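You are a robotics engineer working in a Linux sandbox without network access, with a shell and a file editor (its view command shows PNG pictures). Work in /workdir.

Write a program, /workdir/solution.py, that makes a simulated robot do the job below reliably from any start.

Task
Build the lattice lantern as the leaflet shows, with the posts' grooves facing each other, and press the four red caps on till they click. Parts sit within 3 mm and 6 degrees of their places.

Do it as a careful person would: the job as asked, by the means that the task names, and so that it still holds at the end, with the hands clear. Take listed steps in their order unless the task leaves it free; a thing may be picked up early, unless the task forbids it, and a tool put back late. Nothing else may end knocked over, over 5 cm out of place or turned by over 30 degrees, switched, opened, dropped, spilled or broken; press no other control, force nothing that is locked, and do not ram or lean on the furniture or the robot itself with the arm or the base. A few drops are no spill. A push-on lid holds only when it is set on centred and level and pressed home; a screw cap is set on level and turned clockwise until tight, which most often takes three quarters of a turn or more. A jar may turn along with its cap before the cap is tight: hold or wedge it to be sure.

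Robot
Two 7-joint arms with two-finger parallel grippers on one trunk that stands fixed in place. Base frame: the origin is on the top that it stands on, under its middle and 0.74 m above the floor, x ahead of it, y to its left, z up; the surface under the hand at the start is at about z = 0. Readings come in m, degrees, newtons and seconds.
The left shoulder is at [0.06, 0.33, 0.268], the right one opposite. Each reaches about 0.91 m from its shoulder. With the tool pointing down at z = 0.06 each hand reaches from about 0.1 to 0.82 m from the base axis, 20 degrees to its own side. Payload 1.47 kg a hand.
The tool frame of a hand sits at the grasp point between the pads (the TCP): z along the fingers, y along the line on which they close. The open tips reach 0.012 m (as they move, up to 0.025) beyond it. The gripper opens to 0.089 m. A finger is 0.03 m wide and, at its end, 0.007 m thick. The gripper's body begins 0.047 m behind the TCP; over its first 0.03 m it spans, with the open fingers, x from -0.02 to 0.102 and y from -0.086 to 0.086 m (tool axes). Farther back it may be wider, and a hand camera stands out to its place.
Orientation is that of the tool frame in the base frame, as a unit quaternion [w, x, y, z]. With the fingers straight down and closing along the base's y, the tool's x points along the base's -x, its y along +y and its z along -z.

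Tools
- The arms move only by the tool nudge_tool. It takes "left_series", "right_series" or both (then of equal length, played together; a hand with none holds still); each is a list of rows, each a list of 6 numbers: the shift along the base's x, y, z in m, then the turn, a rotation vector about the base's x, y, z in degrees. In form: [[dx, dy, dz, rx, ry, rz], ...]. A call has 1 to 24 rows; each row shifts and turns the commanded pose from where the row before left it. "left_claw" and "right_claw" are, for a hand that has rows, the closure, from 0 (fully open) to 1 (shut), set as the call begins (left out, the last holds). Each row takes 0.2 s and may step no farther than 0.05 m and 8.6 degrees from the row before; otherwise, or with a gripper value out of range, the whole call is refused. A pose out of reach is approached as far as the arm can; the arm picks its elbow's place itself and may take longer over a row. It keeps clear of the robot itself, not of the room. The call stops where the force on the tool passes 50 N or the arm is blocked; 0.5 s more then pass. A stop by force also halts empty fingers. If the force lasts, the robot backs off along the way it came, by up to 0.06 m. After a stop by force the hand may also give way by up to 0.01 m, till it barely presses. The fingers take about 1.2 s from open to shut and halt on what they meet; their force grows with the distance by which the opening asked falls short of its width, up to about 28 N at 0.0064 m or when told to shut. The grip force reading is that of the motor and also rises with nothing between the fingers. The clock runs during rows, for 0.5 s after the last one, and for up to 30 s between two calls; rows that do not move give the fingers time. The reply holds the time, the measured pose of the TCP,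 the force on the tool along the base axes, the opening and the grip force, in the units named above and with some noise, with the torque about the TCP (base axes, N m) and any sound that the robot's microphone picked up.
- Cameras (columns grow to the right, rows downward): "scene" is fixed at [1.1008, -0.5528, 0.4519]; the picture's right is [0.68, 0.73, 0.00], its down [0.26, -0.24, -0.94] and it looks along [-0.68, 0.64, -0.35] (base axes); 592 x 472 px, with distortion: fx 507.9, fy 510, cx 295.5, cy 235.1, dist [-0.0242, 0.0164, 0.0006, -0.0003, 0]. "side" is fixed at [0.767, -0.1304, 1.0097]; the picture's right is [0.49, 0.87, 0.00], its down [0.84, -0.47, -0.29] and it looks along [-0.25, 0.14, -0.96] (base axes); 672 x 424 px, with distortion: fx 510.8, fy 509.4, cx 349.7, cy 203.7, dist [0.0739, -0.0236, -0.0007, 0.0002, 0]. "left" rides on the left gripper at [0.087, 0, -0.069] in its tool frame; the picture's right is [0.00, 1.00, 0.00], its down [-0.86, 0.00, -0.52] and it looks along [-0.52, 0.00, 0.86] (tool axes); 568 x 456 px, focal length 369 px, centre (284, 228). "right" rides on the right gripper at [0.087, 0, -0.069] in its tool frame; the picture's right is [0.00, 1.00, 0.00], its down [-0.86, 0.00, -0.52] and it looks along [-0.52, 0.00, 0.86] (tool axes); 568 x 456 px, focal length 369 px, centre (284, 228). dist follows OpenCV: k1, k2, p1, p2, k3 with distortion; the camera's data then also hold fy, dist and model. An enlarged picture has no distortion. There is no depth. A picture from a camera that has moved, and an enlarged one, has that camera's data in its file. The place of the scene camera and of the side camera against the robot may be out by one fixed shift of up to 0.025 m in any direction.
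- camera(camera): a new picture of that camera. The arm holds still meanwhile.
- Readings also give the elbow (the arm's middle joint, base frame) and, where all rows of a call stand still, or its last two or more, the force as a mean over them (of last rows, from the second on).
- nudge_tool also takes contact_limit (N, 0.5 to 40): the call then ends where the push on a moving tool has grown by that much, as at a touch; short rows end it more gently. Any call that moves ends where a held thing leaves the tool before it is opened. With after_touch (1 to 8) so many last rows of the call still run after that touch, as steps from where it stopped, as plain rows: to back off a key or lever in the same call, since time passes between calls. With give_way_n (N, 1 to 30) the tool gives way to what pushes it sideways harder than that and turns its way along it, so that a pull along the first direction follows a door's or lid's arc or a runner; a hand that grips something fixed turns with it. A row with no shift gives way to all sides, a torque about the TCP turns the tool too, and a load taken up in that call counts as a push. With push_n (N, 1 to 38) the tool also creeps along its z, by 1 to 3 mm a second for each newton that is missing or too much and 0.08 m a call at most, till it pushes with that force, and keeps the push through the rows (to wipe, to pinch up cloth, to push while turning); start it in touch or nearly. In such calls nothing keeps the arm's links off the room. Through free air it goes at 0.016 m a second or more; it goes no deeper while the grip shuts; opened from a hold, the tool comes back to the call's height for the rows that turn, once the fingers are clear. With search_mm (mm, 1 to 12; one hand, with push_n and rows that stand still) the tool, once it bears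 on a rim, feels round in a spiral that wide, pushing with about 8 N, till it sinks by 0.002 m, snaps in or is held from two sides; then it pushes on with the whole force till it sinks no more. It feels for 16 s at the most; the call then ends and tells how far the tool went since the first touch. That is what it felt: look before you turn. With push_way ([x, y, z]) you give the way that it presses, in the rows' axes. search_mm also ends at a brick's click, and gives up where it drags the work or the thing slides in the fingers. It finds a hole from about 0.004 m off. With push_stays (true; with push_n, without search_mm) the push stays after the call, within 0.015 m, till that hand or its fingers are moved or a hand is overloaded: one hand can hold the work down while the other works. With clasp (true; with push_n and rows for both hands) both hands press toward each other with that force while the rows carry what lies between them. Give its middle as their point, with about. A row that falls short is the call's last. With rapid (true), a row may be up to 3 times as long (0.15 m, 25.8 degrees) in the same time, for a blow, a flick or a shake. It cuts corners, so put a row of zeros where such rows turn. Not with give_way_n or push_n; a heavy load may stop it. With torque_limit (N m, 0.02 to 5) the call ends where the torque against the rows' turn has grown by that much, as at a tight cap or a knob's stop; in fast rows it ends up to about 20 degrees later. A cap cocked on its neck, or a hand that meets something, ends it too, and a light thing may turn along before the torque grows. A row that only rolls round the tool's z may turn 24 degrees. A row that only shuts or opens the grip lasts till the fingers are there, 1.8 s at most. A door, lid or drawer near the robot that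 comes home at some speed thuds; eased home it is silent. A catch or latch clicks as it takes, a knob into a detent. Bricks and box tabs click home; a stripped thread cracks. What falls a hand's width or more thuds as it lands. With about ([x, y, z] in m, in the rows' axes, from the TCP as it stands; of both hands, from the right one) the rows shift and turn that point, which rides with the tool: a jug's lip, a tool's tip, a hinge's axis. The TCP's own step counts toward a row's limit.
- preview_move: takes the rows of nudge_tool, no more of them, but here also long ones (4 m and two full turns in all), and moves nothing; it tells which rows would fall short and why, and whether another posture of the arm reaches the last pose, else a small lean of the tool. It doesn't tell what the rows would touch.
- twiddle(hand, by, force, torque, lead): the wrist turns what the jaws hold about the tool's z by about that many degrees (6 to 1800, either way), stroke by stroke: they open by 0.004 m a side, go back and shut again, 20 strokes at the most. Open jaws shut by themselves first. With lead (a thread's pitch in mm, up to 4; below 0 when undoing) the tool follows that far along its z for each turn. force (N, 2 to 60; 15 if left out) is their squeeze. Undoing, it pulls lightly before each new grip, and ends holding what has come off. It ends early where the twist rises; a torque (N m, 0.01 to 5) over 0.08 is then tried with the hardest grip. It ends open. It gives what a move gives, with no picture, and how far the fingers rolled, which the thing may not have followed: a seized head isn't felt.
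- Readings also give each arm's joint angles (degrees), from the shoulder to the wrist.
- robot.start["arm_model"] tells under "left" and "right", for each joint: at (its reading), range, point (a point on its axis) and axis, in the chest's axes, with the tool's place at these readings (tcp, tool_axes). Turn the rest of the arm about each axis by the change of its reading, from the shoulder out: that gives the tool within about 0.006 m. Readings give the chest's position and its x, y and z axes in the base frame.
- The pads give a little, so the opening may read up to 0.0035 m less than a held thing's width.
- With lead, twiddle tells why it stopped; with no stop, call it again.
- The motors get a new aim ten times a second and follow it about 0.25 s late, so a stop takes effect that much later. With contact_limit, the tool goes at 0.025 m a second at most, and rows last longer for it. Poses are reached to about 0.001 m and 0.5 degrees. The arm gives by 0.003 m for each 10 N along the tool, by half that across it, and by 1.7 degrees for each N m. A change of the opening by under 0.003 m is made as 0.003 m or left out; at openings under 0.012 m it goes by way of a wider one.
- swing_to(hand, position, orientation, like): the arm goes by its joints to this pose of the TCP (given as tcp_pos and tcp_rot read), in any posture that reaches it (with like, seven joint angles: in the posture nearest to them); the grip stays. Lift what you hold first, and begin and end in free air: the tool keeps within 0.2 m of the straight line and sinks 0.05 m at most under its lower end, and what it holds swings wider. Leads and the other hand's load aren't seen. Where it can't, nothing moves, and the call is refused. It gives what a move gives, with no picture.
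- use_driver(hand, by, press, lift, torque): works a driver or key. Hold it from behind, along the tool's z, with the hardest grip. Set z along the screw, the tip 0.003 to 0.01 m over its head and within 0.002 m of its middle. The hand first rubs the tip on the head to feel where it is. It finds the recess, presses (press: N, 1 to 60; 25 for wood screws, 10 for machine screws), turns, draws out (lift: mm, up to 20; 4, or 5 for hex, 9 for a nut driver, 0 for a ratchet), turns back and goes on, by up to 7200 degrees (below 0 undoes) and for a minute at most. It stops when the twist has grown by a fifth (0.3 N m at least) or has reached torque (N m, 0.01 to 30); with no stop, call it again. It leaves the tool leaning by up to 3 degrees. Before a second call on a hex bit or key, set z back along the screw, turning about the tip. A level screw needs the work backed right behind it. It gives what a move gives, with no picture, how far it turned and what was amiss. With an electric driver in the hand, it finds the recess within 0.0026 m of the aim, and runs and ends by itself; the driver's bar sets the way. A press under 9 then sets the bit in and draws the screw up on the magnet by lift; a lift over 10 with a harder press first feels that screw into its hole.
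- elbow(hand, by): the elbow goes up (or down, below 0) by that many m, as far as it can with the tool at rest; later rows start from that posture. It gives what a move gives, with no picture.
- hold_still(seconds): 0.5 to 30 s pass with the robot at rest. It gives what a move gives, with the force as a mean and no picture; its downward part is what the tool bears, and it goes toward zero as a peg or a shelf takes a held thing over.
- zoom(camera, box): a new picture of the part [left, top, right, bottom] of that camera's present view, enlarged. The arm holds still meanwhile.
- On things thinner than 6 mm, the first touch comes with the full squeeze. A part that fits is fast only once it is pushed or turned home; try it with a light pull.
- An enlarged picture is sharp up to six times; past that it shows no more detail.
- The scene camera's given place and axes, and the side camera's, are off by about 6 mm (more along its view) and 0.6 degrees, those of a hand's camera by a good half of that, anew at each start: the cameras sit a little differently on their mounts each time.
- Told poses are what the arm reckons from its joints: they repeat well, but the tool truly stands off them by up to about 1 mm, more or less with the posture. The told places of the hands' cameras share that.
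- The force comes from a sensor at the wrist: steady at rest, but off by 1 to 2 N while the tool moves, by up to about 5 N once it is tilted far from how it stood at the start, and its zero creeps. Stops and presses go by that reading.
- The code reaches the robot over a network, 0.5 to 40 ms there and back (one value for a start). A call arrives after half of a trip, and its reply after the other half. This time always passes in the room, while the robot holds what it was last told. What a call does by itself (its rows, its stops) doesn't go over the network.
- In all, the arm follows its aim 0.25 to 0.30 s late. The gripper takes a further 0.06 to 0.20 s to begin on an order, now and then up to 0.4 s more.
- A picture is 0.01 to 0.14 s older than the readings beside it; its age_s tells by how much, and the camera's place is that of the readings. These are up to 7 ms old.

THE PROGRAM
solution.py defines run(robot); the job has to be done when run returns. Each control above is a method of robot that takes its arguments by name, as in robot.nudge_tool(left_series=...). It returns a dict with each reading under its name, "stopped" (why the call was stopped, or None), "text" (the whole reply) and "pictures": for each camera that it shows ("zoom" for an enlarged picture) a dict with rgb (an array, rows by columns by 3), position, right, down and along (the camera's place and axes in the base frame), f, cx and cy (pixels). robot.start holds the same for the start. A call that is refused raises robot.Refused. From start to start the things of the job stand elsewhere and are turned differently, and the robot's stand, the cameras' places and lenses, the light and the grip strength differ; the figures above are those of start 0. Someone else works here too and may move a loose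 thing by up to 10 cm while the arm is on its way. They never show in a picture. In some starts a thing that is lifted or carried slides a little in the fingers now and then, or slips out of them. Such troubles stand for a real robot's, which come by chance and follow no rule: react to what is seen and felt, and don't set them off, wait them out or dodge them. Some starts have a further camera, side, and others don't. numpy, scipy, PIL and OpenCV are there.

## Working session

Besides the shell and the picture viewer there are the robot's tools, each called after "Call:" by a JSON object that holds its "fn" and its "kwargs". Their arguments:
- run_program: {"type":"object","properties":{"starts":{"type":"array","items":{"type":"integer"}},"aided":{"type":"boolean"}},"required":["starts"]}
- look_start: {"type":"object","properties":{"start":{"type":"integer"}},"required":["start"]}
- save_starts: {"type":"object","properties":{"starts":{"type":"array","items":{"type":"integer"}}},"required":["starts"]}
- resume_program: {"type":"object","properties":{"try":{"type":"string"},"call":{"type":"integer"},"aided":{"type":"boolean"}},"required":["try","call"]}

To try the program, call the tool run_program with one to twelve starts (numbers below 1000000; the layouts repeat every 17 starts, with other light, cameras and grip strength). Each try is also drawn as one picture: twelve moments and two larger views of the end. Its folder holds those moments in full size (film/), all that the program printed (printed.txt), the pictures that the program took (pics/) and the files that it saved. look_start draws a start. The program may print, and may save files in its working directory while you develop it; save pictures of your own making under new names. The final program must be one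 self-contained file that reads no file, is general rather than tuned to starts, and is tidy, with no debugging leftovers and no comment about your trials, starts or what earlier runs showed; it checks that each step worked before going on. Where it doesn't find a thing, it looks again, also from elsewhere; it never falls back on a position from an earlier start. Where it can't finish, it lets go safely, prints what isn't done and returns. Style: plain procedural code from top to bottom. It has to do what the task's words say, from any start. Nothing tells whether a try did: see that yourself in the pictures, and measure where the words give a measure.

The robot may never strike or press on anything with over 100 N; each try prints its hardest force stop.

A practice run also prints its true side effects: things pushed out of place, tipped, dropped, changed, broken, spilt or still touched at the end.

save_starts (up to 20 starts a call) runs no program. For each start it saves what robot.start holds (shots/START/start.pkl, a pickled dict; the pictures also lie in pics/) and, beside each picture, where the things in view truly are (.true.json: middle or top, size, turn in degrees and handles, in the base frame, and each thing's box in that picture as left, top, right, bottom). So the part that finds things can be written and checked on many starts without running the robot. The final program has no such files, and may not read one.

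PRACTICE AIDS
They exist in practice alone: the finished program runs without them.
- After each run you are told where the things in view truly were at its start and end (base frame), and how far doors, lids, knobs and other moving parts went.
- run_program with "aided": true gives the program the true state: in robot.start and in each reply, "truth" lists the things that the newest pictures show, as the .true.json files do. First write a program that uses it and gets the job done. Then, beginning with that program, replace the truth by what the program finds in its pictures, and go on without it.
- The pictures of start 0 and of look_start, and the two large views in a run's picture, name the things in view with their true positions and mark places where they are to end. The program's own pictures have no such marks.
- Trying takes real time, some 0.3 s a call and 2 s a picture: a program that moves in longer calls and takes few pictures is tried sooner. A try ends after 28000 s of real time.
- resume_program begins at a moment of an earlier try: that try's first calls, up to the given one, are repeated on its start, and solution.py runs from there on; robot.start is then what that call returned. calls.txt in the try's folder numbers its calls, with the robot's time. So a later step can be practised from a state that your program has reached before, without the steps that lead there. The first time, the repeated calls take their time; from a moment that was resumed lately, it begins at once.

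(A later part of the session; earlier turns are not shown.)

```bash
cd /workdir && ls && wc -l src/*.py dev3.py && cat build.sh && cat src/00_head.py src/10_kin.py src/20_shapes.py
```

```text
__pycache__
build.sh
dev2.py
dev3.py
devlib.py
logv.py
mont.py
mounts007.pkl
off.py
pics
rect.py
runs
shots
simplan.py
solution.py
src
start0
v
   89 src/00_head.py
  133 src/10_kin.py
  155 src/20_shapes.py
  161 src/30_fit.py
  197 src/35_detect.py
  148 src/40_room.py
  114 src/50_move.py
  203 src/55_look.py
  178 src/60_plan.py
  169 src/65_measure.py
  208 src/70_steps.py
   73 src/80_run.py
   70 dev3.py
 1898 total
#!/bin/sh
# ./build.sh ['extra python line']
cd /workdir; cat src/*.py dev3.py > solution.py; echo "${1:-}" >> solution.py; python -m py_compile solution.py && wc -l solution.py
"""Builds the lattice lantern of the leaflet with two arms and their hand cameras.

Each part is found by its colour, measured by fitting its edges to two close pictures, gripped, measured again in
the hand, felt into its seat and checked there. Poses are 4 x 4 matrices in the base frame; lengths are in metres
and angles in degrees unless said otherwise.
"""
from contextlib import contextmanager
from itertools import product

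import cv2
import numpy as np
from numpy.linalg import inv, norm
from scipy.optimize import least_squares, linear_sum_assignment
from scipy.spatial import ConvexHull, KDTree
from scipy.spatial.transform import Rotation

HANDS = ("left", "right")
ELBOW_STRAIGHT = 26       # joint 4 reads about this with the arm stretched out
FULL_OPENING = 0.0888
REST = np.array([-33, -33, 30, 80, 16, 105, -10])      # of the left arm; the right one is its mirror image
BACK = 0.09               # the hand looks at a part from this far behind its grip
HOVER = 0.055             # a held part waits this far above its seat's mouth
SAG = 0.025               # a held part may have slid down this far in the fingers
RELEASE = 0.006           # the fingers open by at least this much to let go
DETOUR = 20               # what laying a part down on the way costs in a plan
STIFFNESS = 3300          # newtons for each metre that the arm gives
MAT_TOP = 0.012
MAT_HALF = np.array([0.165, 0.4])
WALLS = (0.70, 0.65)      # from the mat's middle to the window sills behind it and to its left

COUNTS = dict(frame=1, base=1, post=4, panel=4, leaflet=1, roof=1, cup=1, rail=4, candle=1, cap=4)
ROUND = ("cup", "candle", "cap")
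LEANING = (4, 4, 5, 20, 20, 8)      # how far off (mm, degrees) a part may be that leans on something

# Where a part is tried beside its seat's middle, in units of the seat's play: one row for each new measurement.
TRIALS = [[(0, 0), (0, 1), (0, -1), (1, 0), (-1, 0)],
          [(0, 0), (1, 1), (-1, -1), (1, -1), (-1, 1)],
          [(0, 0), (0, 2), (0, -2), (2, 0), (-2, 0)]]

# The leaflet's steps. For each: the first seat in the base's frame (the others are quarter turns of it), how deep the
# seat is, how far the part may drop into it, the turn that leaves the part as it was, and what it is fitted to.
STEPS = dict(cup=dict(at=(0, 0, 0.026), depth=0.008, play=0.0012, drop=0.004, same=30, host="base"),
             candle=dict(at=(0, 0, 0.039), depth=0.011, play=0.0015, drop=0.008, same=30, host="cup"),
             post=dict(at=(-0.054, -0.054, 0.026), depth=0.019, play=0.0012, drop=0, same=360, host="base"),
             panel=dict(at=(0, -0.054, 0.026), depth=0.118, play=0.0007, drop=0.02, same=180, host="post"),
             rail=dict(at=(0, -0.054, 0.123), depth=0.021, play=0.0007, drop=0.012, same=180, host="post"),
             frame=dict(at=(0, 0, 0.144), depth=0.021, play=0.0015, drop=0, same=90, host="post"),
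             cap=dict(at=(-0.054, -0.054, 0.154), depth=0.011, play=0.0012, drop=0.006, same=15, host="post"),
             roof=dict(at=(0, 0, 0.146), depth=0.008, play=0.002, drop=0, same=90, host="frame"))

# Where parts are gripped, in mm: the axis that the fingers close along (r: any radius), the width there, the point
# between the pads, how far the tips reach past that point, and how far to a side the pads may sit. Best first.
GRIPS = dict(cup=[("r", 50.8, (0, 0, 18), (12, 7), (0,))],
             candle=[("r", 38, (0, 0, 25), (10, 6), (0,))],
             post=[(axis, 20, (0, 0, 92), (14, 8), (0,)) for axis in "xy"],
             panel=[("y", 6, (0, 0, 86), (24, 11), (0,))],
             rail=[("y", 12.8, (x, 0, 12), (9, 6), (0,)) for x in (0, 24, -24)]
             + [("z", 20, (x, 0, 10), (4.6, 2.5), (0,)) for x in (0, 24, -24)],
             frame=[("y", 42, (0, 55, 5), (3.3,), (0,))],
             cap=[("r", 20.4, (0, 0, 8), (8, 5), (0, 10, -10))],
             roof=[("r", 20.8, (0, 0, 36), (9,), (0,))])

STAR = np.r_[np.eye(3), -np.eye(3)]
TOLD_MOUNT = np.array([[0, -0.8559, -0.5171, 0.087], [1, 0, 0, 0], [0, -0.5171, 0.8559, -0.069], [0, 0, 0, 1]])

# Balls that cover the left arm: its link, and the place from the shoulder with all joints at zero.
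BALL = 0.05
ARM_BALLS = np.array([[0, 0, -0.056, 0], [1, 0, -0.055, 0.06], [1, 0, -0.04, 0.13], [1, 0, 0, 0.12], [1, 0, 0, 0.19],
                      [2, 0.02, 0, 0.25], [2, 0.053, 0.05, 0.293], [2, 0.053, -0.05, 0.293], [3, 0.02, 0.04, 0.35],
                      [3, 0.02, -0.04, 0.35], [3, -0.015, 0, 0.41], [3, -0.025, 0, 0.48], [4, -0.025, 0, 0.56],
                      [4, -0.025, 0.05, 0.635], [4, -0.025, -0.05, 0.635], [5, -0.06, 0, 0.65], [5, -0.1, 0, 0.66]])

# Colours as log(red / green), log(blue / green) and log brightness, less the mat's: in light, in shade, tolerance.
COLOURS = dict(mat=((0.0, 0.0, 0.3), (0.02, 0.0, -0.8), 0.06),
               white=((0.17, 0.01, 1.0), (0.135, -0.04, -0.2), 0.045),
               maple=((0.18, -0.05, 1.0), (0.225, -0.165, -0.1), 0.058),
               oak=((0.285, -0.23, 0.6), (0.33, -0.33, -0.6), 0.06),
               walnut=((0.28, -0.04, -0.1), (0.44, -0.19, -1.3), 0.08),
               cherry=((0.51, -0.25, 0.3), (0.59, -0.36, -0.9), 0.09),
               red=((0.7, -0.02, 0.1), (1.15, -0.14, -1.2), 0.17))

ARMS = {}                 # hand -> kinematic model, camera mount and what it holds
TONES = {}                # camera -> the mat's colour as it sees it
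SHAPES = {}               # kind of part -> geometry
PARTS = []                # what has been found: kind, pose and, once it is built in, its seat
ROOM = {}                 # the mat, the racks and the height maps that motions are checked against
NOW = {}                  # the robot and its newest readings


# ---------------------------------------------------------------- poses (4 x 4 matrices, metres, degrees)

def unit(v):
    v = np.asarray(v, float)
    return v / np.maximum(np.linalg.norm(v, axis=-1, keepdims=True), 1e-12)


def shift(x=0.0, y=0.0, z=0.0):
    pose = np.eye(4)
    pose[:3, 3] = x, y, z
    return pose


def turn(axis, degrees):
    pose = np.eye(4)
    axis = np.eye(3)["xyz".index(axis)] if isinstance(axis, str) else unit(axis)
    pose[:3, :3] = Rotation.from_rotvec(axis * np.radians(degrees)).as_matrix()
    return pose


def twist(step):
    """The pose that shifts by step[:3] and turns by the rotation vector step[3:] (radians)."""
    pose = shift(*step[:3])
    pose[:3, :3] = Rotation.from_rotvec(step[3:]).as_matrix()
    return pose


def untwist(pose):
    return np.r_[pose[:3, 3], Rotation.from_matrix(pose[:3, :3]).as_rotvec()]


def carry(pose, points):
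    return np.asarray(points, float) @ pose[:3, :3].T + pose[:3, 3]


def gap(a, b):
    """Distance and angle between two poses."""
    step = untwist(inv(a) @ b)
    return norm(step[:3]), np.degrees(norm(step[3:]))


def heading(pose):
    return np.degrees(np.arctan2(pose[1, 0], pose[0, 0]))


def pointing(yaw, pitch=0.0):
    """Fingers down and the camera looking towards yaw; a pitch above 0 lifts the camera over the fingers."""
    return turn("z", yaw) @ turn("y", 180 + pitch)


# ---------------------------------------------------------------- the arms' kinematics

def chain(arm, joints):
    """For each row of joint angles: the motions of the seven links, then the tool's pose."""
    angles = np.radians(np.atleast_2d(joints))
    links = np.empty((len(angles), 8, 4, 4))
    pose = np.eye(4)
    for j, cross in enumerate(arm["cross"]):
        a = angles[:, j, None, None]
        pose = pose @ (np.eye(4) + np.sin(a) * cross + (1 - np.cos(a)) * (cross @ cross))
        links[:, j] = pose
    links[:, 7] = pose @ arm["tool"]
    return links


def screws(axis, point):
    cross = np.zeros((7, 4, 4))
    cross[:, :3, :3] = np.cross(np.eye(3), axis[:, None])
    cross[:, :3, 3] = np.cross(point, axis)
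    return cross


def read_arm(start, hand):
    """The arm's model in the base frame, restated for all joints at zero and counted about +y and +z."""
    told = start["arm_model"][hand]
    chest = shift(*start["chest position"])
    chest[:3, :3] = np.transpose(start["chest axes"])
    tcp = shift(*told["tcp"])
    tcp[:3, :3] = Rotation.from_matrix(np.transpose(told["tool_axes"])).as_matrix()
    point, axis = carry(chest, told["point"]), unit(told["axis"]) @ chest[:3, :3].T
    links = chain(dict(cross=screws(axis, point), tool=chest @ tcp), -np.array(told["at"]))[0]
    point = np.array([carry(links[j], point[j]) for j in range(7)])
    axis = np.einsum("jab,jb->ja", links[:7, :3, :3], axis)
    sign = np.sign(axis.sum(axis=1))
    axis *= sign[:, None]
    side = 1 if hand == "left" else -1
    return dict(sign=sign, range=np.sort(told["range"] * sign[:, None]), tool=links[7], point=point, axis=axis,
                cross=screws(axis, point), side=side, rest=REST * side ** np.arange(1, 8),
                balls=ARM_BALLS[:, 1:] * [1, side, 1] + point[0])


def first_guess(hand, poses, roll, wrist_side):
    """Elbow-up joint angles for each tool pose, with the upper arm rolled and the wrist bent to one side."""
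    arm = ARMS[hand]
    wrist = poses[:, :3, 3] - 0.25 * poses[:, :3, 2] - arm["point"][0]
    joints = np.tile([0.0, 10, roll, 100, 0, 0, 0], (len(poses), 1))
    joints[:, 0] = np.degrees(np.arctan2(wrist[:, 1], wrist[:, 0])) - 0.8 * roll
    rest = np.swapaxes(chain(arm, joints)[:, 3, :3, :3], 1, 2) @ poses[:, :3, :3] @ arm["tool"][:3, :3].T
    joints[:, 4] = np.degrees(np.arctan2(wrist_side * rest[:, 1, 2], wrist_side * rest[:, 0, 2]))
    joints[:, 5] = np.degrees(np.arccos(np.clip(rest[:, 2, 2], -1, 1))) * wrist_side
    joints[:, 6] = np.degrees(np.arctan2(wrist_side * rest[:, 2, 1], -wrist_side * rest[:, 2, 0]))
    return (solve_arm(hand, poses, joints)[0] + 180) % 360 - 180


def solve_arm(hand, poses, guess):
    """Joint angles near a guess for each tool pose, and the degrees left to the nearest limit (below 0: no reach)."""
    arm = ARMS[hand]
    poses = np.reshape(poses, (-1, 4, 4))
    joints = np.array(np.broadcast_to(guess, (len(poses), 7)), float)
    free = [0, 1, 3, 4, 5, 6]
    unsolved = np.arange(len(poses))
    for _ in range(16):
        links = chain(arm, joints[unsolved])
        reached, goal = links[:, 7], poses[unsolved]
        error = np.c_[goal[:, :3, 3] - reached[:, :3, 3],
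                      0.3 * Rotation.from_matrix(goal[:, :3, :3] @ np.swapaxes(reached[:, :3, :3], 1, 2)).as_rotvec()]
        far = norm(error, axis=1) > 1e-4
        unsolved, links, error = unsolved[far], links[far], error[far]
        if not len(unsolved):
            break
        axes = np.einsum("njab,jb->nja", links[:, :7, :3, :3], arm["axis"])
        points = np.einsum("njab,jb->nja", links[:, :7, :3, :3], arm["point"]) + links[:, :7, :3, 3]
        slopes = np.concatenate([np.cross(axes, links[:, 7:, :3, 3] - points), 0.3 * axes], axis=2)[:, free]
        step = np.linalg.solve(slopes @ np.swapaxes(slopes, 1, 2) + 1e-4 * np.eye(6), slopes @ error[..., None])[..., 0]
        step *= np.minimum(1, 0.35 / np.abs(step).max(axis=1, keepdims=True))
        joints[np.ix_(unsolved, free)] += np.degrees(step)
    spare = np.minimum(joints - arm["range"][:, 0], arm["range"][:, 1] - joints).min(axis=1) - 8
    spare = np.min([spare, joints[:, 1] + 60, joints[:, 3] - ELBOW_STRAIGHT, 160 - joints[:, 3],
                    np.abs(joints[:, 5]) - 12], axis=0)
    spare[unsolved] = -1
    return joints, spare


# ---------------------------------------------------------------- shapes of the parts (given in mm)

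def square(hx, hy=None, x=0, y=0):
    return np.array([[1, 1], [-1, 1], [-1, -1], [1, -1]]) * [hx, hy or hx] + [x, y]


def disc(r, x=0, y=0):
    a = np.arange(32) * np.pi / 16
    return np.c_[x + r * np.cos(a), y + r * np.sin(a)]


def loft(*levels):
    """Rings of corners (height, outline), from the bottom up."""
    return np.array([np.c_[ring, np.full(len(ring), z)] for z, ring in levels], float) / 1000


def prism(ring, bottom, top):
    return loft((bottom, ring), (top, ring))


def lathe(*profile):
    return loft(*[(z, disc(r)) for z, r in profile])


def edges(rings, skip=()):
    """Rows of (start, end, the two faces' normals); a clockwise outline is a hole. Skips the rings named."""
    ahead = np.roll(rings, -1, axis=1)
    sides = unit(np.cross(ahead[:-1] - rings[:-1], rings[1:] - rings[:-1]))
    up = np.broadcast_to([0.0, 0, 1], rings[:1].shape)
    faces = np.concatenate([-up, sides, up])
    level = np.stack([rings, ahead, faces[:-1], faces[1:]], axis=2)
    upright = np.stack([rings[:-1], rings[1:], np.roll(sides, 1, axis=1), sides], axis=2)
    return np.concatenate([np.delete(level, list(skip), axis=0), upright]).reshape(-1, 4, 3)


def rim(ring, bottom, top, level=1):
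    """The edge of a hole's mouth: at its top (level 1) or bottom (0)."""
    return edges(prism(ring[::-1], bottom, top), skip=[1 - level])[:len(ring)]


def hull(corners):
    """The planes (normal, offset) that bound a convex body."""
    return np.unique(ConvexHull(corners.reshape(-1, 3)).equations.round(6) + 0.0, axis=0)


def skin(rings, spacing):
    """Points all over a convex loft."""
    corners = rings.reshape(-1, 3)
    points = []
    for a, b, c in corners[ConvexHull(corners).simplices]:
        n = int(max(norm(b - a), norm(c - a), norm(c - b)) / spacing * 2) + 1
        i, j = np.triu_indices(n + 1)
        points.append(a + np.outer(i / n, b - a) + np.outer(1 - j / n, c - a))
    points = np.concatenate([corners] + points)
    return points[np.unique(np.round(points / spacing), axis=0, return_index=True)[1]]


def border(half, bottom, top):
    """Points round an upright rectangle that faces x."""
    corners = np.array([[0, half, bottom], [0, half, top], [0, -half, top], [0, -half, bottom]]) / 1000
    return np.linspace(corners, np.roll(corners, 1, axis=0), 12, endpoint=False).reshape(-1, 3)


def shape(bodies, lines=None, rounding=0.0, colour=None):
    """A part: convex bodies that hide and block things, and points along the edges that a camera sees."""
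    lines = np.concatenate([edges(b) for b in bodies] if lines is None else lines)
    length = norm(lines[:, 1] - lines[:, 0], axis=1)
    count = np.ceil(length / max(0.001, length.max() / 100)).astype(int)
    line = np.repeat(np.arange(len(lines)), count)
    part_way = np.concatenate([(np.arange(n) + 0.5) / n for n in count])
    corners = np.concatenate([b.reshape(-1, 3) for b in bodies])
    middle = (corners.min(axis=0) + corners.max(axis=0)) / 2
    return dict(point=lines[line, 0] + part_way[:, None] * (lines[line, 1] - lines[line, 0]),
                way=((lines[:, 1] - lines[:, 0]) / count[:, None])[line], faces=lines[line, 2:],
                sharp=np.einsum("ij,ij->i", lines[line, 2], lines[line, 3]) < 0.8,
                rounding=rounding / 1000, colour=colour, bodies=bodies, corners=corners, middle=middle,
                radius=norm(corners - middle, axis=1).max(),
                hulls=[hull(b[:, ::2] if b.shape[1] > 16 else b) for b in bodies],
                skin=np.concatenate([skin(b, max(0.004, length.max() / 30)) for b in bodies]))


def make_shapes():
    corners = square(54)
    base, peg = prism(square(76), 0, 26), lathe((26, 5), (32.8, 5), (34, 3.9))
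    bars = [prism(square(*b), 0, 10) for b in ((76, 21, 0, 55), (76, 21, 0, -55), (21, 34, 55, 0), (21, 34, -55, 0))]
    section = np.array([[10, 10], [3.7, 10], [3.7, 5], [-3.7, 5], [-3.7, 10], [-10, 10],
                        [-10, -10], [10, -10], [10, -3.7], [5, -3.7], [5, 3.7], [10, 3.7]])
    tenon = loft((-19, square(3.7)), (-16.5, square(5)), (0, square(5)))
    pin = lathe((118, 4), (136.5, 4), (139, 2.4))
    plan = np.array([[48.5, 3], [43.7, 3], [43.7, 6.4], [-43.7, 6.4], [-43.7, 3], [-48.5, 3]])
    bowl, foot = lathe((3, 19.8), (11.5, 25.4), (24, 25.4)), lathe((0, 19.8), (3, 19.8))
    wax, flame = lathe((0, 17.8), (1.5, 19), (30, 19), (31.7, 18.4), (32.7, 17.2), (33, 16)), lathe((33, 3.3), (37, 4.5), (49, 0.8))
    collar = lathe((0, 9.3), (1.8, 10.2), (13, 10.2), (15, 8.3))
    dome = lathe((15, 8.3), (18, 8.9), (21, 7.8), (25, 5.3), (27, 2.5), (27.5, 0.8))
    plug = loft((0, square(31.3)), (2.5, square(33.3)), (8, square(33.3)))
    hip = loft((8, square(39)), (12, square(39)), (23.2, square(11)))
    neck, knob = lathe((23.2, 7), (28, 7)), lathe((28, 7), (30, 10.4), (41.5, 10.4), (45, 6))
    board, lean = prism(square(1.5, 210, -1.5), 2, 315), turn("y", -28.7)
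    SHAPES.update(
        base=shape([base, peg], [edges(base)] + [rim(square(5.2, 5.2, *c), 0, 26) for c in corners], 0.4, "oak"),
        frame=shape(bars, [edges(prism(square(76), 0, 10)), rim(square(34), 0, 10), rim(square(34), 0, 10, 0)]
                    + [rim(disc(4.75, *c), 0, 10) for c in corners], 0.4, "oak"),
        post=shape([prism(square(10), 0, 118), tenon, pin],
                   [edges(prism(section, 0, 118)), edges(tenon, [1, 2]), edges(pin, [0, 1])], 0.4, "walnut"),
        panel=shape([prism(square(48.5, 3), 0, 97)], None, 0.5, "cherry"),
        rail=shape([prism(square(43.7, 6.4), 0, 20), prism(square(48.5, 3), 0, 20)],
                   [edges(prism(np.r_[plan, -plan], 0, 20))], 0.7, "maple"),
        cup=shape([bowl, foot], [edges(bowl, [0]), edges(foot, [1]), rim(disc(19.8), 0, 24)], 0.4, "red"),
        candle=shape([wax, flame], [edges(wax, [3, 4, 5]), edges(flame, [0, 1])], 0.0, "white"),
        cap=shape([collar, dome], [edges(collar, [1, 2]), edges(dome, range(6)), rim(disc(4.5), 0, 9, 0)], 0.0, "red"),
        roof=shape([hip, plug, neck, knob], [edges(hip), edges(plug, [1, 2]), edges(knob, [0, 1, 2, 3])], 0.0, "walnut"),
        leaflet=shape([carry(lean, board)], [carry(lean, edges(board))], 0.0, "white"))
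    SHAPES["leaflet"].update(inner=carry(lean, border(202, 10, 307)), beside=carry(lean, border(222, -12, 327)))
    SHAPES["panel"].update(inner=carry(turn("z", 90), border(45.5, 3, 94)))
    up, side, lying = np.eye(4), turn("x", 90), turn("y", 90)
    rests = dict(base=[(up, 90, 0)], frame=[(up, 90, 0)], post=[(up, 1, 0), (lying, 360, 0.2)],
                 panel=[(turn("z", 90), 1, 0), (side, 90, 0.3)], rail=[(up, 180, 0), (side, 180, 0.05)],
                 cup=[(up, 1, 0), (side @ side, 1, 0.1), (lying, 360, 0.1)], candle=[(up, 1, 0), (lying, 360, 0.1)],
                 cap=[(lying, 360, 0), (up, 1, 0.1)], roof=[(up, 90, 0), (turn("y", 135), 360, 0.2)],
                 leaflet=[(up, 360, 0)])
    for kind, form in SHAPES.items():
        tilt = 1 if kind in ("base", "leaflet") else 3 if kind in ("frame", "post", "panel") else 9
        form.update(rests=rests[kind], doubt=(3, 3, 4, tilt, tilt, 4) if kind != "leaflet" else (10, 10, 2, 1, 1, 3))
    SHAPES["groove"] = shape(SHAPES["post"]["bodies"], [edges(prism(section, 0, 118), [0])[[8, 9, 10, 20, 23]]], 0.4, "walnut")
    SHAPES["post rack"] = shape([prism(square(27, 16), 0, 23), prism(square(30, 39), 0, 4)])
    SHAPES["panel rack"] = shape([prism(square(15, 41), 0, 24), prism(square(24, 52), 0, 4)])


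def finger_tip(width):
    """How far the finger tips reach beyond the TCP at this opening."""
    return np.sqrt(0.0547 ** 2 - (width / 2 - 0.01) ** 2) - 0.0297


def hand_boxes(width):
    """The gripper at this opening as boxes (low corner, high corner) in the tool frame; the pads come first."""
    y, z = width / 2, finger_tip(width)
    sides = [([-0.016, y, z - 0.040], [0.016, y + 0.007, z]),
             ([-0.010, y, z - 0.040], [0.010, y + 0.0135, z - 0.009]),
             ([-0.014, y + 0.001, -0.050], [0.014, y + 0.022, z - 0.038]),
             ([-0.010, y + 0.001, -0.055], [0.010, y + 0.037, z - 0.050]),
             ([-0.008, 0.040, -0.090], [0.008, 0.054 + 0.74 * y, z - 0.060])]
    boxes = [box for low, high in sides
             for box in ((low, high), ([low[0], -high[1], low[2]], [high[0], -low[1], high[2]]))]
    return np.array(boxes + [([-0.029, -0.053, -0.085], [0.029, 0.053, -0.045]),
                             ([-0.039, -0.052, -0.190], [0.039, 0.052, -0.085]),
                             ([-0.058, -0.017, -0.120], [-0.030, 0.017, -0.075]),
                             ([0.071, -0.015, -0.098], [0.112, 0.015, -0.060]),
                             ([0.030, -0.006, -0.128], [0.090, 0.006, -0.085])])


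def box_corners(boxes):
    pick = np.array(list(np.ndindex(2, 2, 2)))
    return boxes[:, pick, np.arange(3)]
```

```bash
cd /workdir && cat src/30_fit.py src/35_detect.py
```

```text
# ---------------------------------------------------------------- fitting a part's edges to pictures

def project(view, points):
    """Pixels (column, row) and depths of points."""
    local = (points - view["pose"][:3, 3]) @ view["pose"][:3, :3]
    depth = np.maximum(local[..., 2], 1e-3)
    return local[..., :2] / depth[..., None] * view["f"] + view["centre"], depth


def sample(image, pixels, outside=0):
    pixels = np.clip(pixels, -1e4, 1e4).astype(np.float32)
    flat = pixels.reshape(-1, 2)
    rows = np.pad(flat, ((0, -len(flat) % 1024), (0, 0))).reshape(-1, 1024, 2)
    values = cv2.remap(image, rows, None, cv2.INTER_LINEAR, borderValue=(outside,) * 4)
    return values.reshape((-1,) + image.shape[2:])[:len(flat)].reshape(pixels.shape[:-1] + image.shape[2:])


def hidden(eye, points, form, pose, margin):
    """Which points the body hides from the eye, when it is grown by margin."""
    eye, points = carry(inv(pose), eye), carry(inv(pose), points)
    ray = eye - points
    along = np.clip(np.einsum("ij,ij->i", form["middle"] - points, ray) / (ray ** 2).sum(axis=1), 0, 1)
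    near = np.flatnonzero(norm(points + along[:, None] * ray - form["middle"], axis=1) < form["radius"] + 0.002)
    result = np.zeros(len(points), bool)
    for planes in form["hulls"] if len(near) else []:
        slope = ray[near] @ planes[:, :3].T
        at = (margin - points[near] @ planes[:, :3].T - planes[:, 3]) / np.where(np.abs(slope) < 1e-9, 1e-9, slope)
        enter = np.where(slope <= -1e-9, at, 0).max(axis=1)
        result[near] |= np.maximum(enter, 0) < np.where(slope > -1e-9, at, 1).min(axis=1)
    return result


def visible_edges(view, items, others, most=400):
    """Evenly spread edge points that this view sees: places, outward normals in the picture, and which are outlines."""
    eye = view["pose"][:3, 3]
    found = []
    for number, (kind, pose) in enumerate(items):
        form = SHAPES[kind]
        sight = unit(carry(inv(pose), eye) - form["point"])
        front = np.einsum("ijk,ik->ij", form["faces"], sight) > 0
        outline = front[:, 0] != front[:, 1]
        use = outline | (form["sharp"] & front[:, 0])
        way, sight, outline, faces = form["way"][use], sight[use], outline[use], form["faces"][use]
        across = unit(np.cross(way, sight))
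        out = faces.sum(axis=1)
        across *= np.where(np.einsum("ij,ij->i", across, out) < 0, -1, 1)[:, None]
        inset = out / (1 + np.maximum(np.einsum("ij,ij->i", faces[:, 0], faces[:, 1]), 0))[:, None]
        points = form["point"][use] + form["rounding"] * (np.where(outline[:, None], across, unit(out)) - inset)
        turned = pose[:3, :3].T
        found.append(np.c_[carry(pose, points), way @ turned, across @ turned, outline, np.full(len(way), number),
                           carry(pose, form["point"][use])])
    found = np.concatenate(found)
    pixels, depth = project(view, found[:, :3])
    keep = (depth > 0.03) & (sample(view["clear"], pixels) > 0.99)
    found, pixels = found[keep], pixels[keep]
    way = project(view, found[:, :3] + found[:, 3:6])[0] - pixels
    run = np.cumsum(norm(way, axis=1))
    keep = np.diff(run // max(3.0, run[-1] / most), prepend=-1) > 0 if len(run) else []
    found, pixels, way = found[keep], pixels[keep], way[keep]
    keep = np.ones(len(found), bool)
    for kind, pose in items:
        keep &= ~hidden(eye, found[:, 11:], SHAPES[kind], pose, -0.00015)
    for kind, pose in others:
        keep &= ~hidden(eye, found[:, 11:] + 0.002 * unit(eye - found[:, 11:]), SHAPES[kind], pose, 0.0007)
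    found, pixels, way = found[keep], pixels[keep], unit(way[keep])
    normal = way[:, ::-1] * [1, -1]
    outward = project(view, found[:, :3] + 1e-4 * found[:, 6:9])[0] - pixels
    normal *= np.where(np.einsum("ij,ij->i", normal, outward) < 0, -1, 1)[:, None]
    return found[:, :3], pixels, normal, found[:, 9] > 0, found[:, 10].astype(int)


def edge_evidence(view, items, others, pivot, reach):
    """For each visible edge point: how it moves with the pose, and the colour steps found across it."""
    points, pixels, normal, outline, item = visible_edges(view, items, others)
    if not len(points):
        return None
    depth = project(view, points)[1]
    pull = np.c_[normal * view["f"], -np.einsum("ij,ij->i", normal, pixels - view["centre"])] / depth[:, None]
    pull = pull @ view["pose"][:3, :3].T @ pivot[:3, :3]
    slopes = np.c_[pull, np.cross(carry(inv(pivot), points), pull)]
    line = pixels[:, None] + np.arange(-reach - 2, reach + 3)[:, None] * normal[:, None]
    beside = normal[:, None, ::-1] * [1, -1]
    colours = sum(sample(view["image"], line + k * beside) for k in (-2, -1, 0, 1, 2)) / 5
    step = norm(colours[:, 2:] - colours[:, :-2], axis=2)
    before, here, after = step[:, :-2], step[:, 1:-1], step[:, 2:]
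    contrast = here / (colours[:, 2:-2].mean(axis=2) + 40)
    peak = (here > before) & (here >= after) & (contrast > 0.035) & (sample(view["clear"], line[:, 2:-2]) > 0.99)
    strength = peak * contrast / (contrast + 0.1)
    for number, (kind, _) in enumerate(items):
        mine = outline & (item == number)
        if mine.any():
            match = sample(likeness(view, SHAPES[kind]["colour"]), line[mine])
            strength[mine] *= 0.6 + 0.4 * (match[:, :-4] - match[:, 4:])
    strength[~outline] *= 0.7
    offset = np.arange(-reach, reach + 1) + 0.5 * (after - before) / np.maximum(2 * here - before - after, 1e-6) * peak
    return slopes, strength, offset, outline, depth / view["f"]


def gather_evidence(views, items, others, pivot, reach):
    found = [edge_evidence(view, items, others + view["held"], pivot, reach) for view in views]
    found = [f for f in found if f is not None]
    return [np.concatenate(column) for column in zip(*found)] if found else None


def search_step(slopes, strength, spread, offset, rng):
    """The step of the pose, within its spread, that lays most edge points on colour steps."""
    reach = strength.shape[1] // 2
    places = np.arange(-reach, reach + 1)
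    rows = np.arange(len(slopes)) * len(places) + reach
    best, scale = np.zeros((1, 6)), 1.0
    for _ in range(7):
        width = np.maximum(norm(slopes * spread, axis=1) * scale * 0.9, 1.5)
        ramp = places * 0.5 / width[:, None]
        smooth = np.maximum(np.maximum.accumulate(strength + ramp, axis=1) - ramp,
                            np.maximum.accumulate((strength - ramp)[:, ::-1], axis=1)[:, ::-1] + ramp)
        tries = np.r_[best, best[rng.integers(len(best), size=500)] + rng.normal(size=(500, 6)) * spread * scale]
        moved = np.rint(np.clip(tries @ slopes.T, -reach, reach)).astype(int)
        score = smooth.ravel()[moved + rows].mean(axis=1) - 0.004 * (((tries + offset) / spread) ** 2).sum(axis=1)
        best, scale = tries[np.argsort(-score)[:6]], scale * 0.6
    return best[0]


def fit(views, items, others, spread, pivot=None):
    """Moves the items (kind, pose) as one rigid thing, about a pivot, until their edges lie on the pictures' edges.

    spread is how far off they may be: three shifts in mm and three turns in degrees, in the pivot's axes.
    Returns the motion, the share of the outline that the pictures bear out, and the motion's information matrix.
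    """
    if pivot is None:
        pivot = shift(*np.mean([carry(pose, SHAPES[kind]["middle"]) for kind, pose in items], axis=0))
    spread = np.r_[np.array(spread[:3]) / 1000, np.radians(spread[3:])]
    rng = np.random.default_rng(0)
    state = np.eye(4)
    size = max(SHAPES[kind]["radius"] for kind, _ in items)
    scale = max(view["f"] / norm(view["pose"][:3, 3] - pivot[:3, 3]) for view in views)
    wide = int(np.clip(2.5 * scale * (spread[:3].max() + size * spread[3:].max()), 8, 90))
    for stage in range(5):
        motion = pivot @ state @ inv(pivot)
        evidence = gather_evidence(views, [(kind, motion @ pose) for kind, pose in items], others, pivot,
                                   (wide, max(wide // 2, 8), 5, 4, 4)[stage])
        if evidence is None or len(evidence[0]) < 12:
            return np.eye(4), 0.0, np.diag(spread ** -2.0)
        slopes, strength, offset, outline, pixel = evidence
        if stage < 2:
            some = slice(None, None, len(slopes) // 400 + 1)
            step = search_step(slopes[some], strength[some], spread * (1, 0.3)[stage], untwist(state) * (1, 0.3)[stage], rng)
        else:
            step, rows = np.zeros(6), np.arange(len(slopes))
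            for _ in range(4):
                slack = np.maximum(0.00025 / pixel, 1.0) * (1.6, 1.1, 0.8)[stage - 2]
                miss = offset - (slopes @ step)[:, None]
                weight = strength / (1 + (miss / slack[:, None]) ** 2) ** 2
                nearest = weight.argmax(axis=1)
                weight, miss = weight[rows, nearest], miss[rows, nearest]
                information = (slopes.T * weight) @ slopes + np.diag(spread ** -2.0)
                step += np.linalg.solve(information, slopes.T @ (weight * miss) - (untwist(state) + step) / spread ** 2)
        state = twist(step) @ state
    agreed = (weight > 0.04) & (np.abs(miss) < np.maximum(0.0005 / pixel, 1.2))
    return pivot @ state @ inv(pivot), (agreed & outline).sum() / (outline.sum() + 5), information


# ---------------------------------------------------------------- finding parts by colour

def tones(image):
    return np.log(cv2.GaussianBlur(image, (0, 0), 0.9) + 4) @ np.float32([[1, 0, 1 / 3], [-1, -1, 1 / 3], [0, 1, 1 / 3]])


def greenish(tone):
    return (tone[..., 0] < -0.1) & (np.abs(tone[..., 1]) < 0.12) & (tone[..., 2] > 3.6)


def mat_tone(images):
    """The mat's colour in a camera's pictures; other colours are judged against it."""
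    tone = np.concatenate([tones(np.float32(image))[::4, ::4].reshape(-1, 3) for image in images])
    return np.median(tone[greenish(tone)], axis=0)


def likeness(view, colour):
    """For each pixel, from 0 to 1, how much it looks like this colour."""
    if colour not in view:
        light, shade, tolerance = COLOURS[colour]
        scale = np.float32([1, 1, 0.07]) / tolerance
        off = (tones(view["image"]) - TONES[view["camera"]] - np.float32(light)) * scale
        way = np.float32(np.subtract(shade, light)) * scale
        off -= np.clip(off @ way / (way @ way), 0, 1)[..., None] * way
        view[colour] = 1 / (1 + np.einsum("ijk,ijk->ij", off, off) ** 3)
        if colour == "white":
            view[colour][(view["image"].min(axis=2) > 215) & (np.ptp(view["image"], axis=2) < 25)] = 1
    return view[colour]


def ground(points):
    """The height of the mat or the table under points."""
    local = (points[..., :2] - ROOM["mat"][:2, 3]) @ ROOM["mat"][:2, :2]
    return MAT_TOP * (np.abs(local) < MAT_HALF).all(axis=-1)


def grid(centre, half, cell):
    """Points on the table, in rows along x, that cover a rectangle about a pose."""
    x, y = np.meshgrid(np.arange(-half[0], half[0], cell), np.arange(-half[1], half[1], cell), indexing="ij")
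    return carry(centre, np.stack([x, y, 0 * x], axis=2)) * [1, 1, 0]


def find_mat(views, near, doubt, yaws):
    """The mat's pose (its y along the long side), looked for within doubt of a pose and at these turns from it."""
    cell = doubt / 30
    size = tuple(np.rint(2 * MAT_HALF[::-1] / cell).astype(int))
    greens = [np.float32(greenish(tones(view["image"]))) * view["clear"] for view in views]
    best = (0, None)
    for yaw in yaws:
        points = grid(near @ turn("z", yaw), MAT_HALF + doubt, cell) + [0, 0, MAT_TOP]
        seen = np.max([sample(green, project(view, points)[0]) for view, green in zip(views, greens)], axis=0)
        score = cv2.blur(seen, size, borderType=cv2.BORDER_CONSTANT)
        score -= 0.5 * cv2.blur(seen, (size[0] + 4, size[1] + 4), borderType=cv2.BORDER_CONSTANT)
        if score.max() > best[0]:
            middle = points[score > score.max() - 1e-4].mean(axis=0)
            best = (score.max(), shift(*middle[:2]) @ turn("z", heading(near) + yaw))
    return best[1] if best[0] > 0.08 else None


def outside(kind, points):
    """About how far points (in the part's frame) lie outside the part; below 0 inside it."""
    return np.min([(points @ planes[:, :3].T + planes[:, 3]).max(axis=-1) for planes in SHAPES[kind]["hulls"]], axis=0)


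def resting(kind, tilt):
    """The part turned by tilt and set down with its middle over the origin."""
    middle, low = carry(tilt, SHAPES[kind]["middle"]), carry(tilt, SHAPES[kind]["corners"])[:, 2].min()
    return shift(-middle[0], -middle[1], -low) @ tilt


def probes(kind, up):
    """Points just inside a part, and points just beside it when its direction up is upright."""
    form, rng = SHAPES[kind], np.random.default_rng(0)
    points = rng.choice(form["skin"], 3000) + rng.normal(size=(3000, 3)) * max(0.004, form["radius"] / 30)
    shaded = hidden(10 * up, points, form, np.eye(4), 0.003) | hidden(-10 * up, points, form, np.eye(4), 0.003)
    return form.get("inner", points[outside(kind, points) < -0.0012][:48]), form.get("beside", points[~shaded][:48])


def occupancy(views, colour, points, free):
    """From 0 to 1, how far the views that see these points agree that the colour is there."""
    total, count, least = np.zeros((3,) + points.shape[:-1], np.float32)
    for view, clear in zip(views, free):
        pixels = project(view, points)[0]
        match, clear = sample(likeness(view, colour), pixels), sample(clear, pixels)
        total, count, least = total + match * clear, count + clear, np.maximum(least, (1 - match) * clear)
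    return np.where(count > 0.5, (total / np.maximum(count, 0.5) + 1 - least) / 2, 0.25).astype(np.float32)


def silhouette(view, items):
    mask = np.zeros(view["clear"].shape, np.uint8)
    for kind, pose in items:
        for body in SHAPES[kind]["bodies"]:
            pixels, depth = project(view, carry(pose, body.reshape(-1, 3)))
            if depth.min() > 0.01:
                cv2.fillConvexPoly(mask, cv2.convexHull(np.rint(pixels).astype(np.int32)), 1)
    return mask


def openings(views, kind, others, height=0.0):
    """For each view, the pixels left free by the fingers, by other parts of this one's colour and by higher ones."""
    others = [(k, pose) for k, pose in others if SHAPES[k]["colour"] == SHAPES[kind]["colour"]
              or (k != "leaflet" and carry(pose, SHAPES[k]["middle"])[2] > max(0.055, height + 0.02))]
    return [view["clear"] * (1 - cv2.dilate(silhouette(view, others + view["held"]), np.ones((3, 3), np.uint8)))
            for view in views]


def colour_score(views, kind, pose, free):
    """How much of the part's colour the views show within its outline, less half of that just around it."""
    sums = np.zeros((2, 2))
    for view, clear in zip(views, free):
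        inner = silhouette(view, [(kind, pose)])
        around = cv2.dilate(inner, np.ones((11, 11), np.uint8)) - cv2.dilate(inner, np.ones((5, 5), np.uint8))
        for row, mask in zip(sums, (inner, around)):
            row += cv2.mean(likeness(view, SHAPES[kind]["colour"]) * clear, mask)[0] * mask.sum(), np.vdot(mask, clear)
    return np.dot(sums[:, 0] / (sums[:, 1] + 20), [1, -0.5])


def candidates(views, kind, free, centre, half, most):
    """Rough poses of a part at rest within a rectangle: the best for each way that it can lie, and how odd that is."""
    cell = max(0.002, SHAPES[kind]["radius"] / 35)
    points = grid(centre, np.add(half, SHAPES[kind]["radius"]), cell)
    points[..., 2] = ground(points)
    rows, columns = points.shape[:2]
    pad = int(SHAPES[kind]["radius"] / cell) + 10
    layers, found = {}, []
    for tilt, yaws, oddness in SHAPES[kind]["rests"]:
        rest = resting(kind, tilt)
        inner, beside = probes(kind, rest[2, :3])
        weights = np.r_[np.full(len(inner), 1 / len(inner)), np.full(len(beside), -0.7 / len(beside))]
        yaws = np.arange(0, yaws, np.clip(0.25 / SHAPES[kind]["radius"], 4, 15))
        scores = np.zeros((len(yaws), rows, columns), np.float32)
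        for score, yaw in zip(scores, yaws):
            for weight, (x, y, z) in zip(weights, carry(turn("z", yaw) @ rest, np.r_[inner, beside])):
                level, i, j = round(z / 0.008), round(x / cell) + pad, round(y / cell) + pad
                if level not in layers:
                    raised = points + [0, 0, level * 0.008]
                    layers[level] = np.pad(occupancy(views, SHAPES[kind]["colour"], raised, free), pad)
                score += np.float32(weight) * layers[level][i:i + rows, j:j + columns]
        best = scores.max(axis=0)
        peaks = np.argwhere((best > 0.3) & (best >= cv2.dilate(best, np.ones((11, 11), np.uint8))))
        for i, j in sorted(peaks, key=lambda peak: -best[tuple(peak)])[:most]:
            yaw = heading(centre) + yaws[scores[:, i, j].argmax()]
            both_ways = abs(rest[2, 2]) < 0.1 and kind in ROUND + ("post",)
            found += [(shift(*points[i, j]) @ turn("z", yaw + flip) @ rest, oddness) for flip in (0, 180)[:1 + both_ways]]
    return found


def overlap(a, b):
    """The share of item a that lies inside item b, or close to it if they have the same colour."""
    margin = 0.0025 if SHAPES[a[0]]["colour"] == SHAPES[b[0]]["colour"] else -0.001
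    return np.mean(outside(b[0], carry(inv(b[1]) @ a[1], SHAPES[a[0]]["skin"][::5])) < margin)


def turn_grooves(views, pose, others):
    """The post's pose, turned so that its two grooves lie on the sides where the views show their edges."""
    scores = np.zeros(4)
    for side in range(4):
        evidence = gather_evidence(views, [("groove", pose @ turn("z", 90 * side))], others, pose, 4)
        if evidence:
            _, strength, offset, _, pixel = evidence
            strength = (strength * (np.abs(offset) < np.maximum(0.0005 / pixel, 1)[:, None])).max(axis=1)
            scores[side] = (strength - 0.3).sum() / (len(strength) + 15)
    dbg("   grooves", (scores * 100).round())  #DBG
    return pose @ turn("z", 90 * np.argmax(scores + np.roll(scores, -1)))


def cost_of(choice):
    return choice["cost"]


def scored_fits(views, kind, others, tries, pivot=None):
    """Fits a part from each (pose, spread, handicap). Returns the fits, the best first."""
    heights = [carry(pose, SHAPES[kind]["middle"])[2] for pose, _, _ in tries]
    free, fitted = openings(views, kind, others, min(heights, default=0)), []
    for pose, spread, handicap in tries:
        motion, support, _ = fit(views, [(kind, pose)], others, spread, pivot)
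        fitted.append(dict(cost=2 + handicap - support - colour_score(views, kind, motion @ pose, free),
                           pose=motion @ pose, support=support, handicap=handicap))
    return sorted(fitted, key=cost_of)


def find(views, kind, count, others, centre, half, guesses=()):
    """The poses of up to count parts of this kind that the views show within a rectangle, besides the others."""
    starts = [*guesses, *candidates(views, kind, openings(views, kind, others), centre, half, 2 * count + 2)]
    fitted = scored_fits(views, kind, others, [(pose, SHAPES[kind]["doubt"], oddness) for pose, oddness in starts])
    if kind in STEPS:
        poor = [entry for entry in fitted[:2 * count + 1] if 0.4 < entry["cost"] < 1.5]
        fitted += scored_fits(views, kind, others, [(entry["pose"], LEANING, entry["handicap"] + 0.1) for entry in poor])
    dbg('   scores', kind, [(round(2 - float(f["cost"]), 2), round(f["handicap"], 2)) for f in fitted]) if len(views) < 4 else 0  #DBG
    poses, rivals = [], [item for item in others if item[0] not in (kind + " rack", STEPS.get(kind, {}).get("host"))]
    for entry in sorted(fitted, key=cost_of):
        item = (kind, entry["pose"])
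        if entry["cost"] < 1.2 and all(overlap(item, rival) < 0.2 for rival in rivals + [(kind, p) for p in poses]):
            poses.append(entry["pose"])
    return [turn_grooves(views, pose, others) if kind == "post" else pose for pose in poses[:count]]
```

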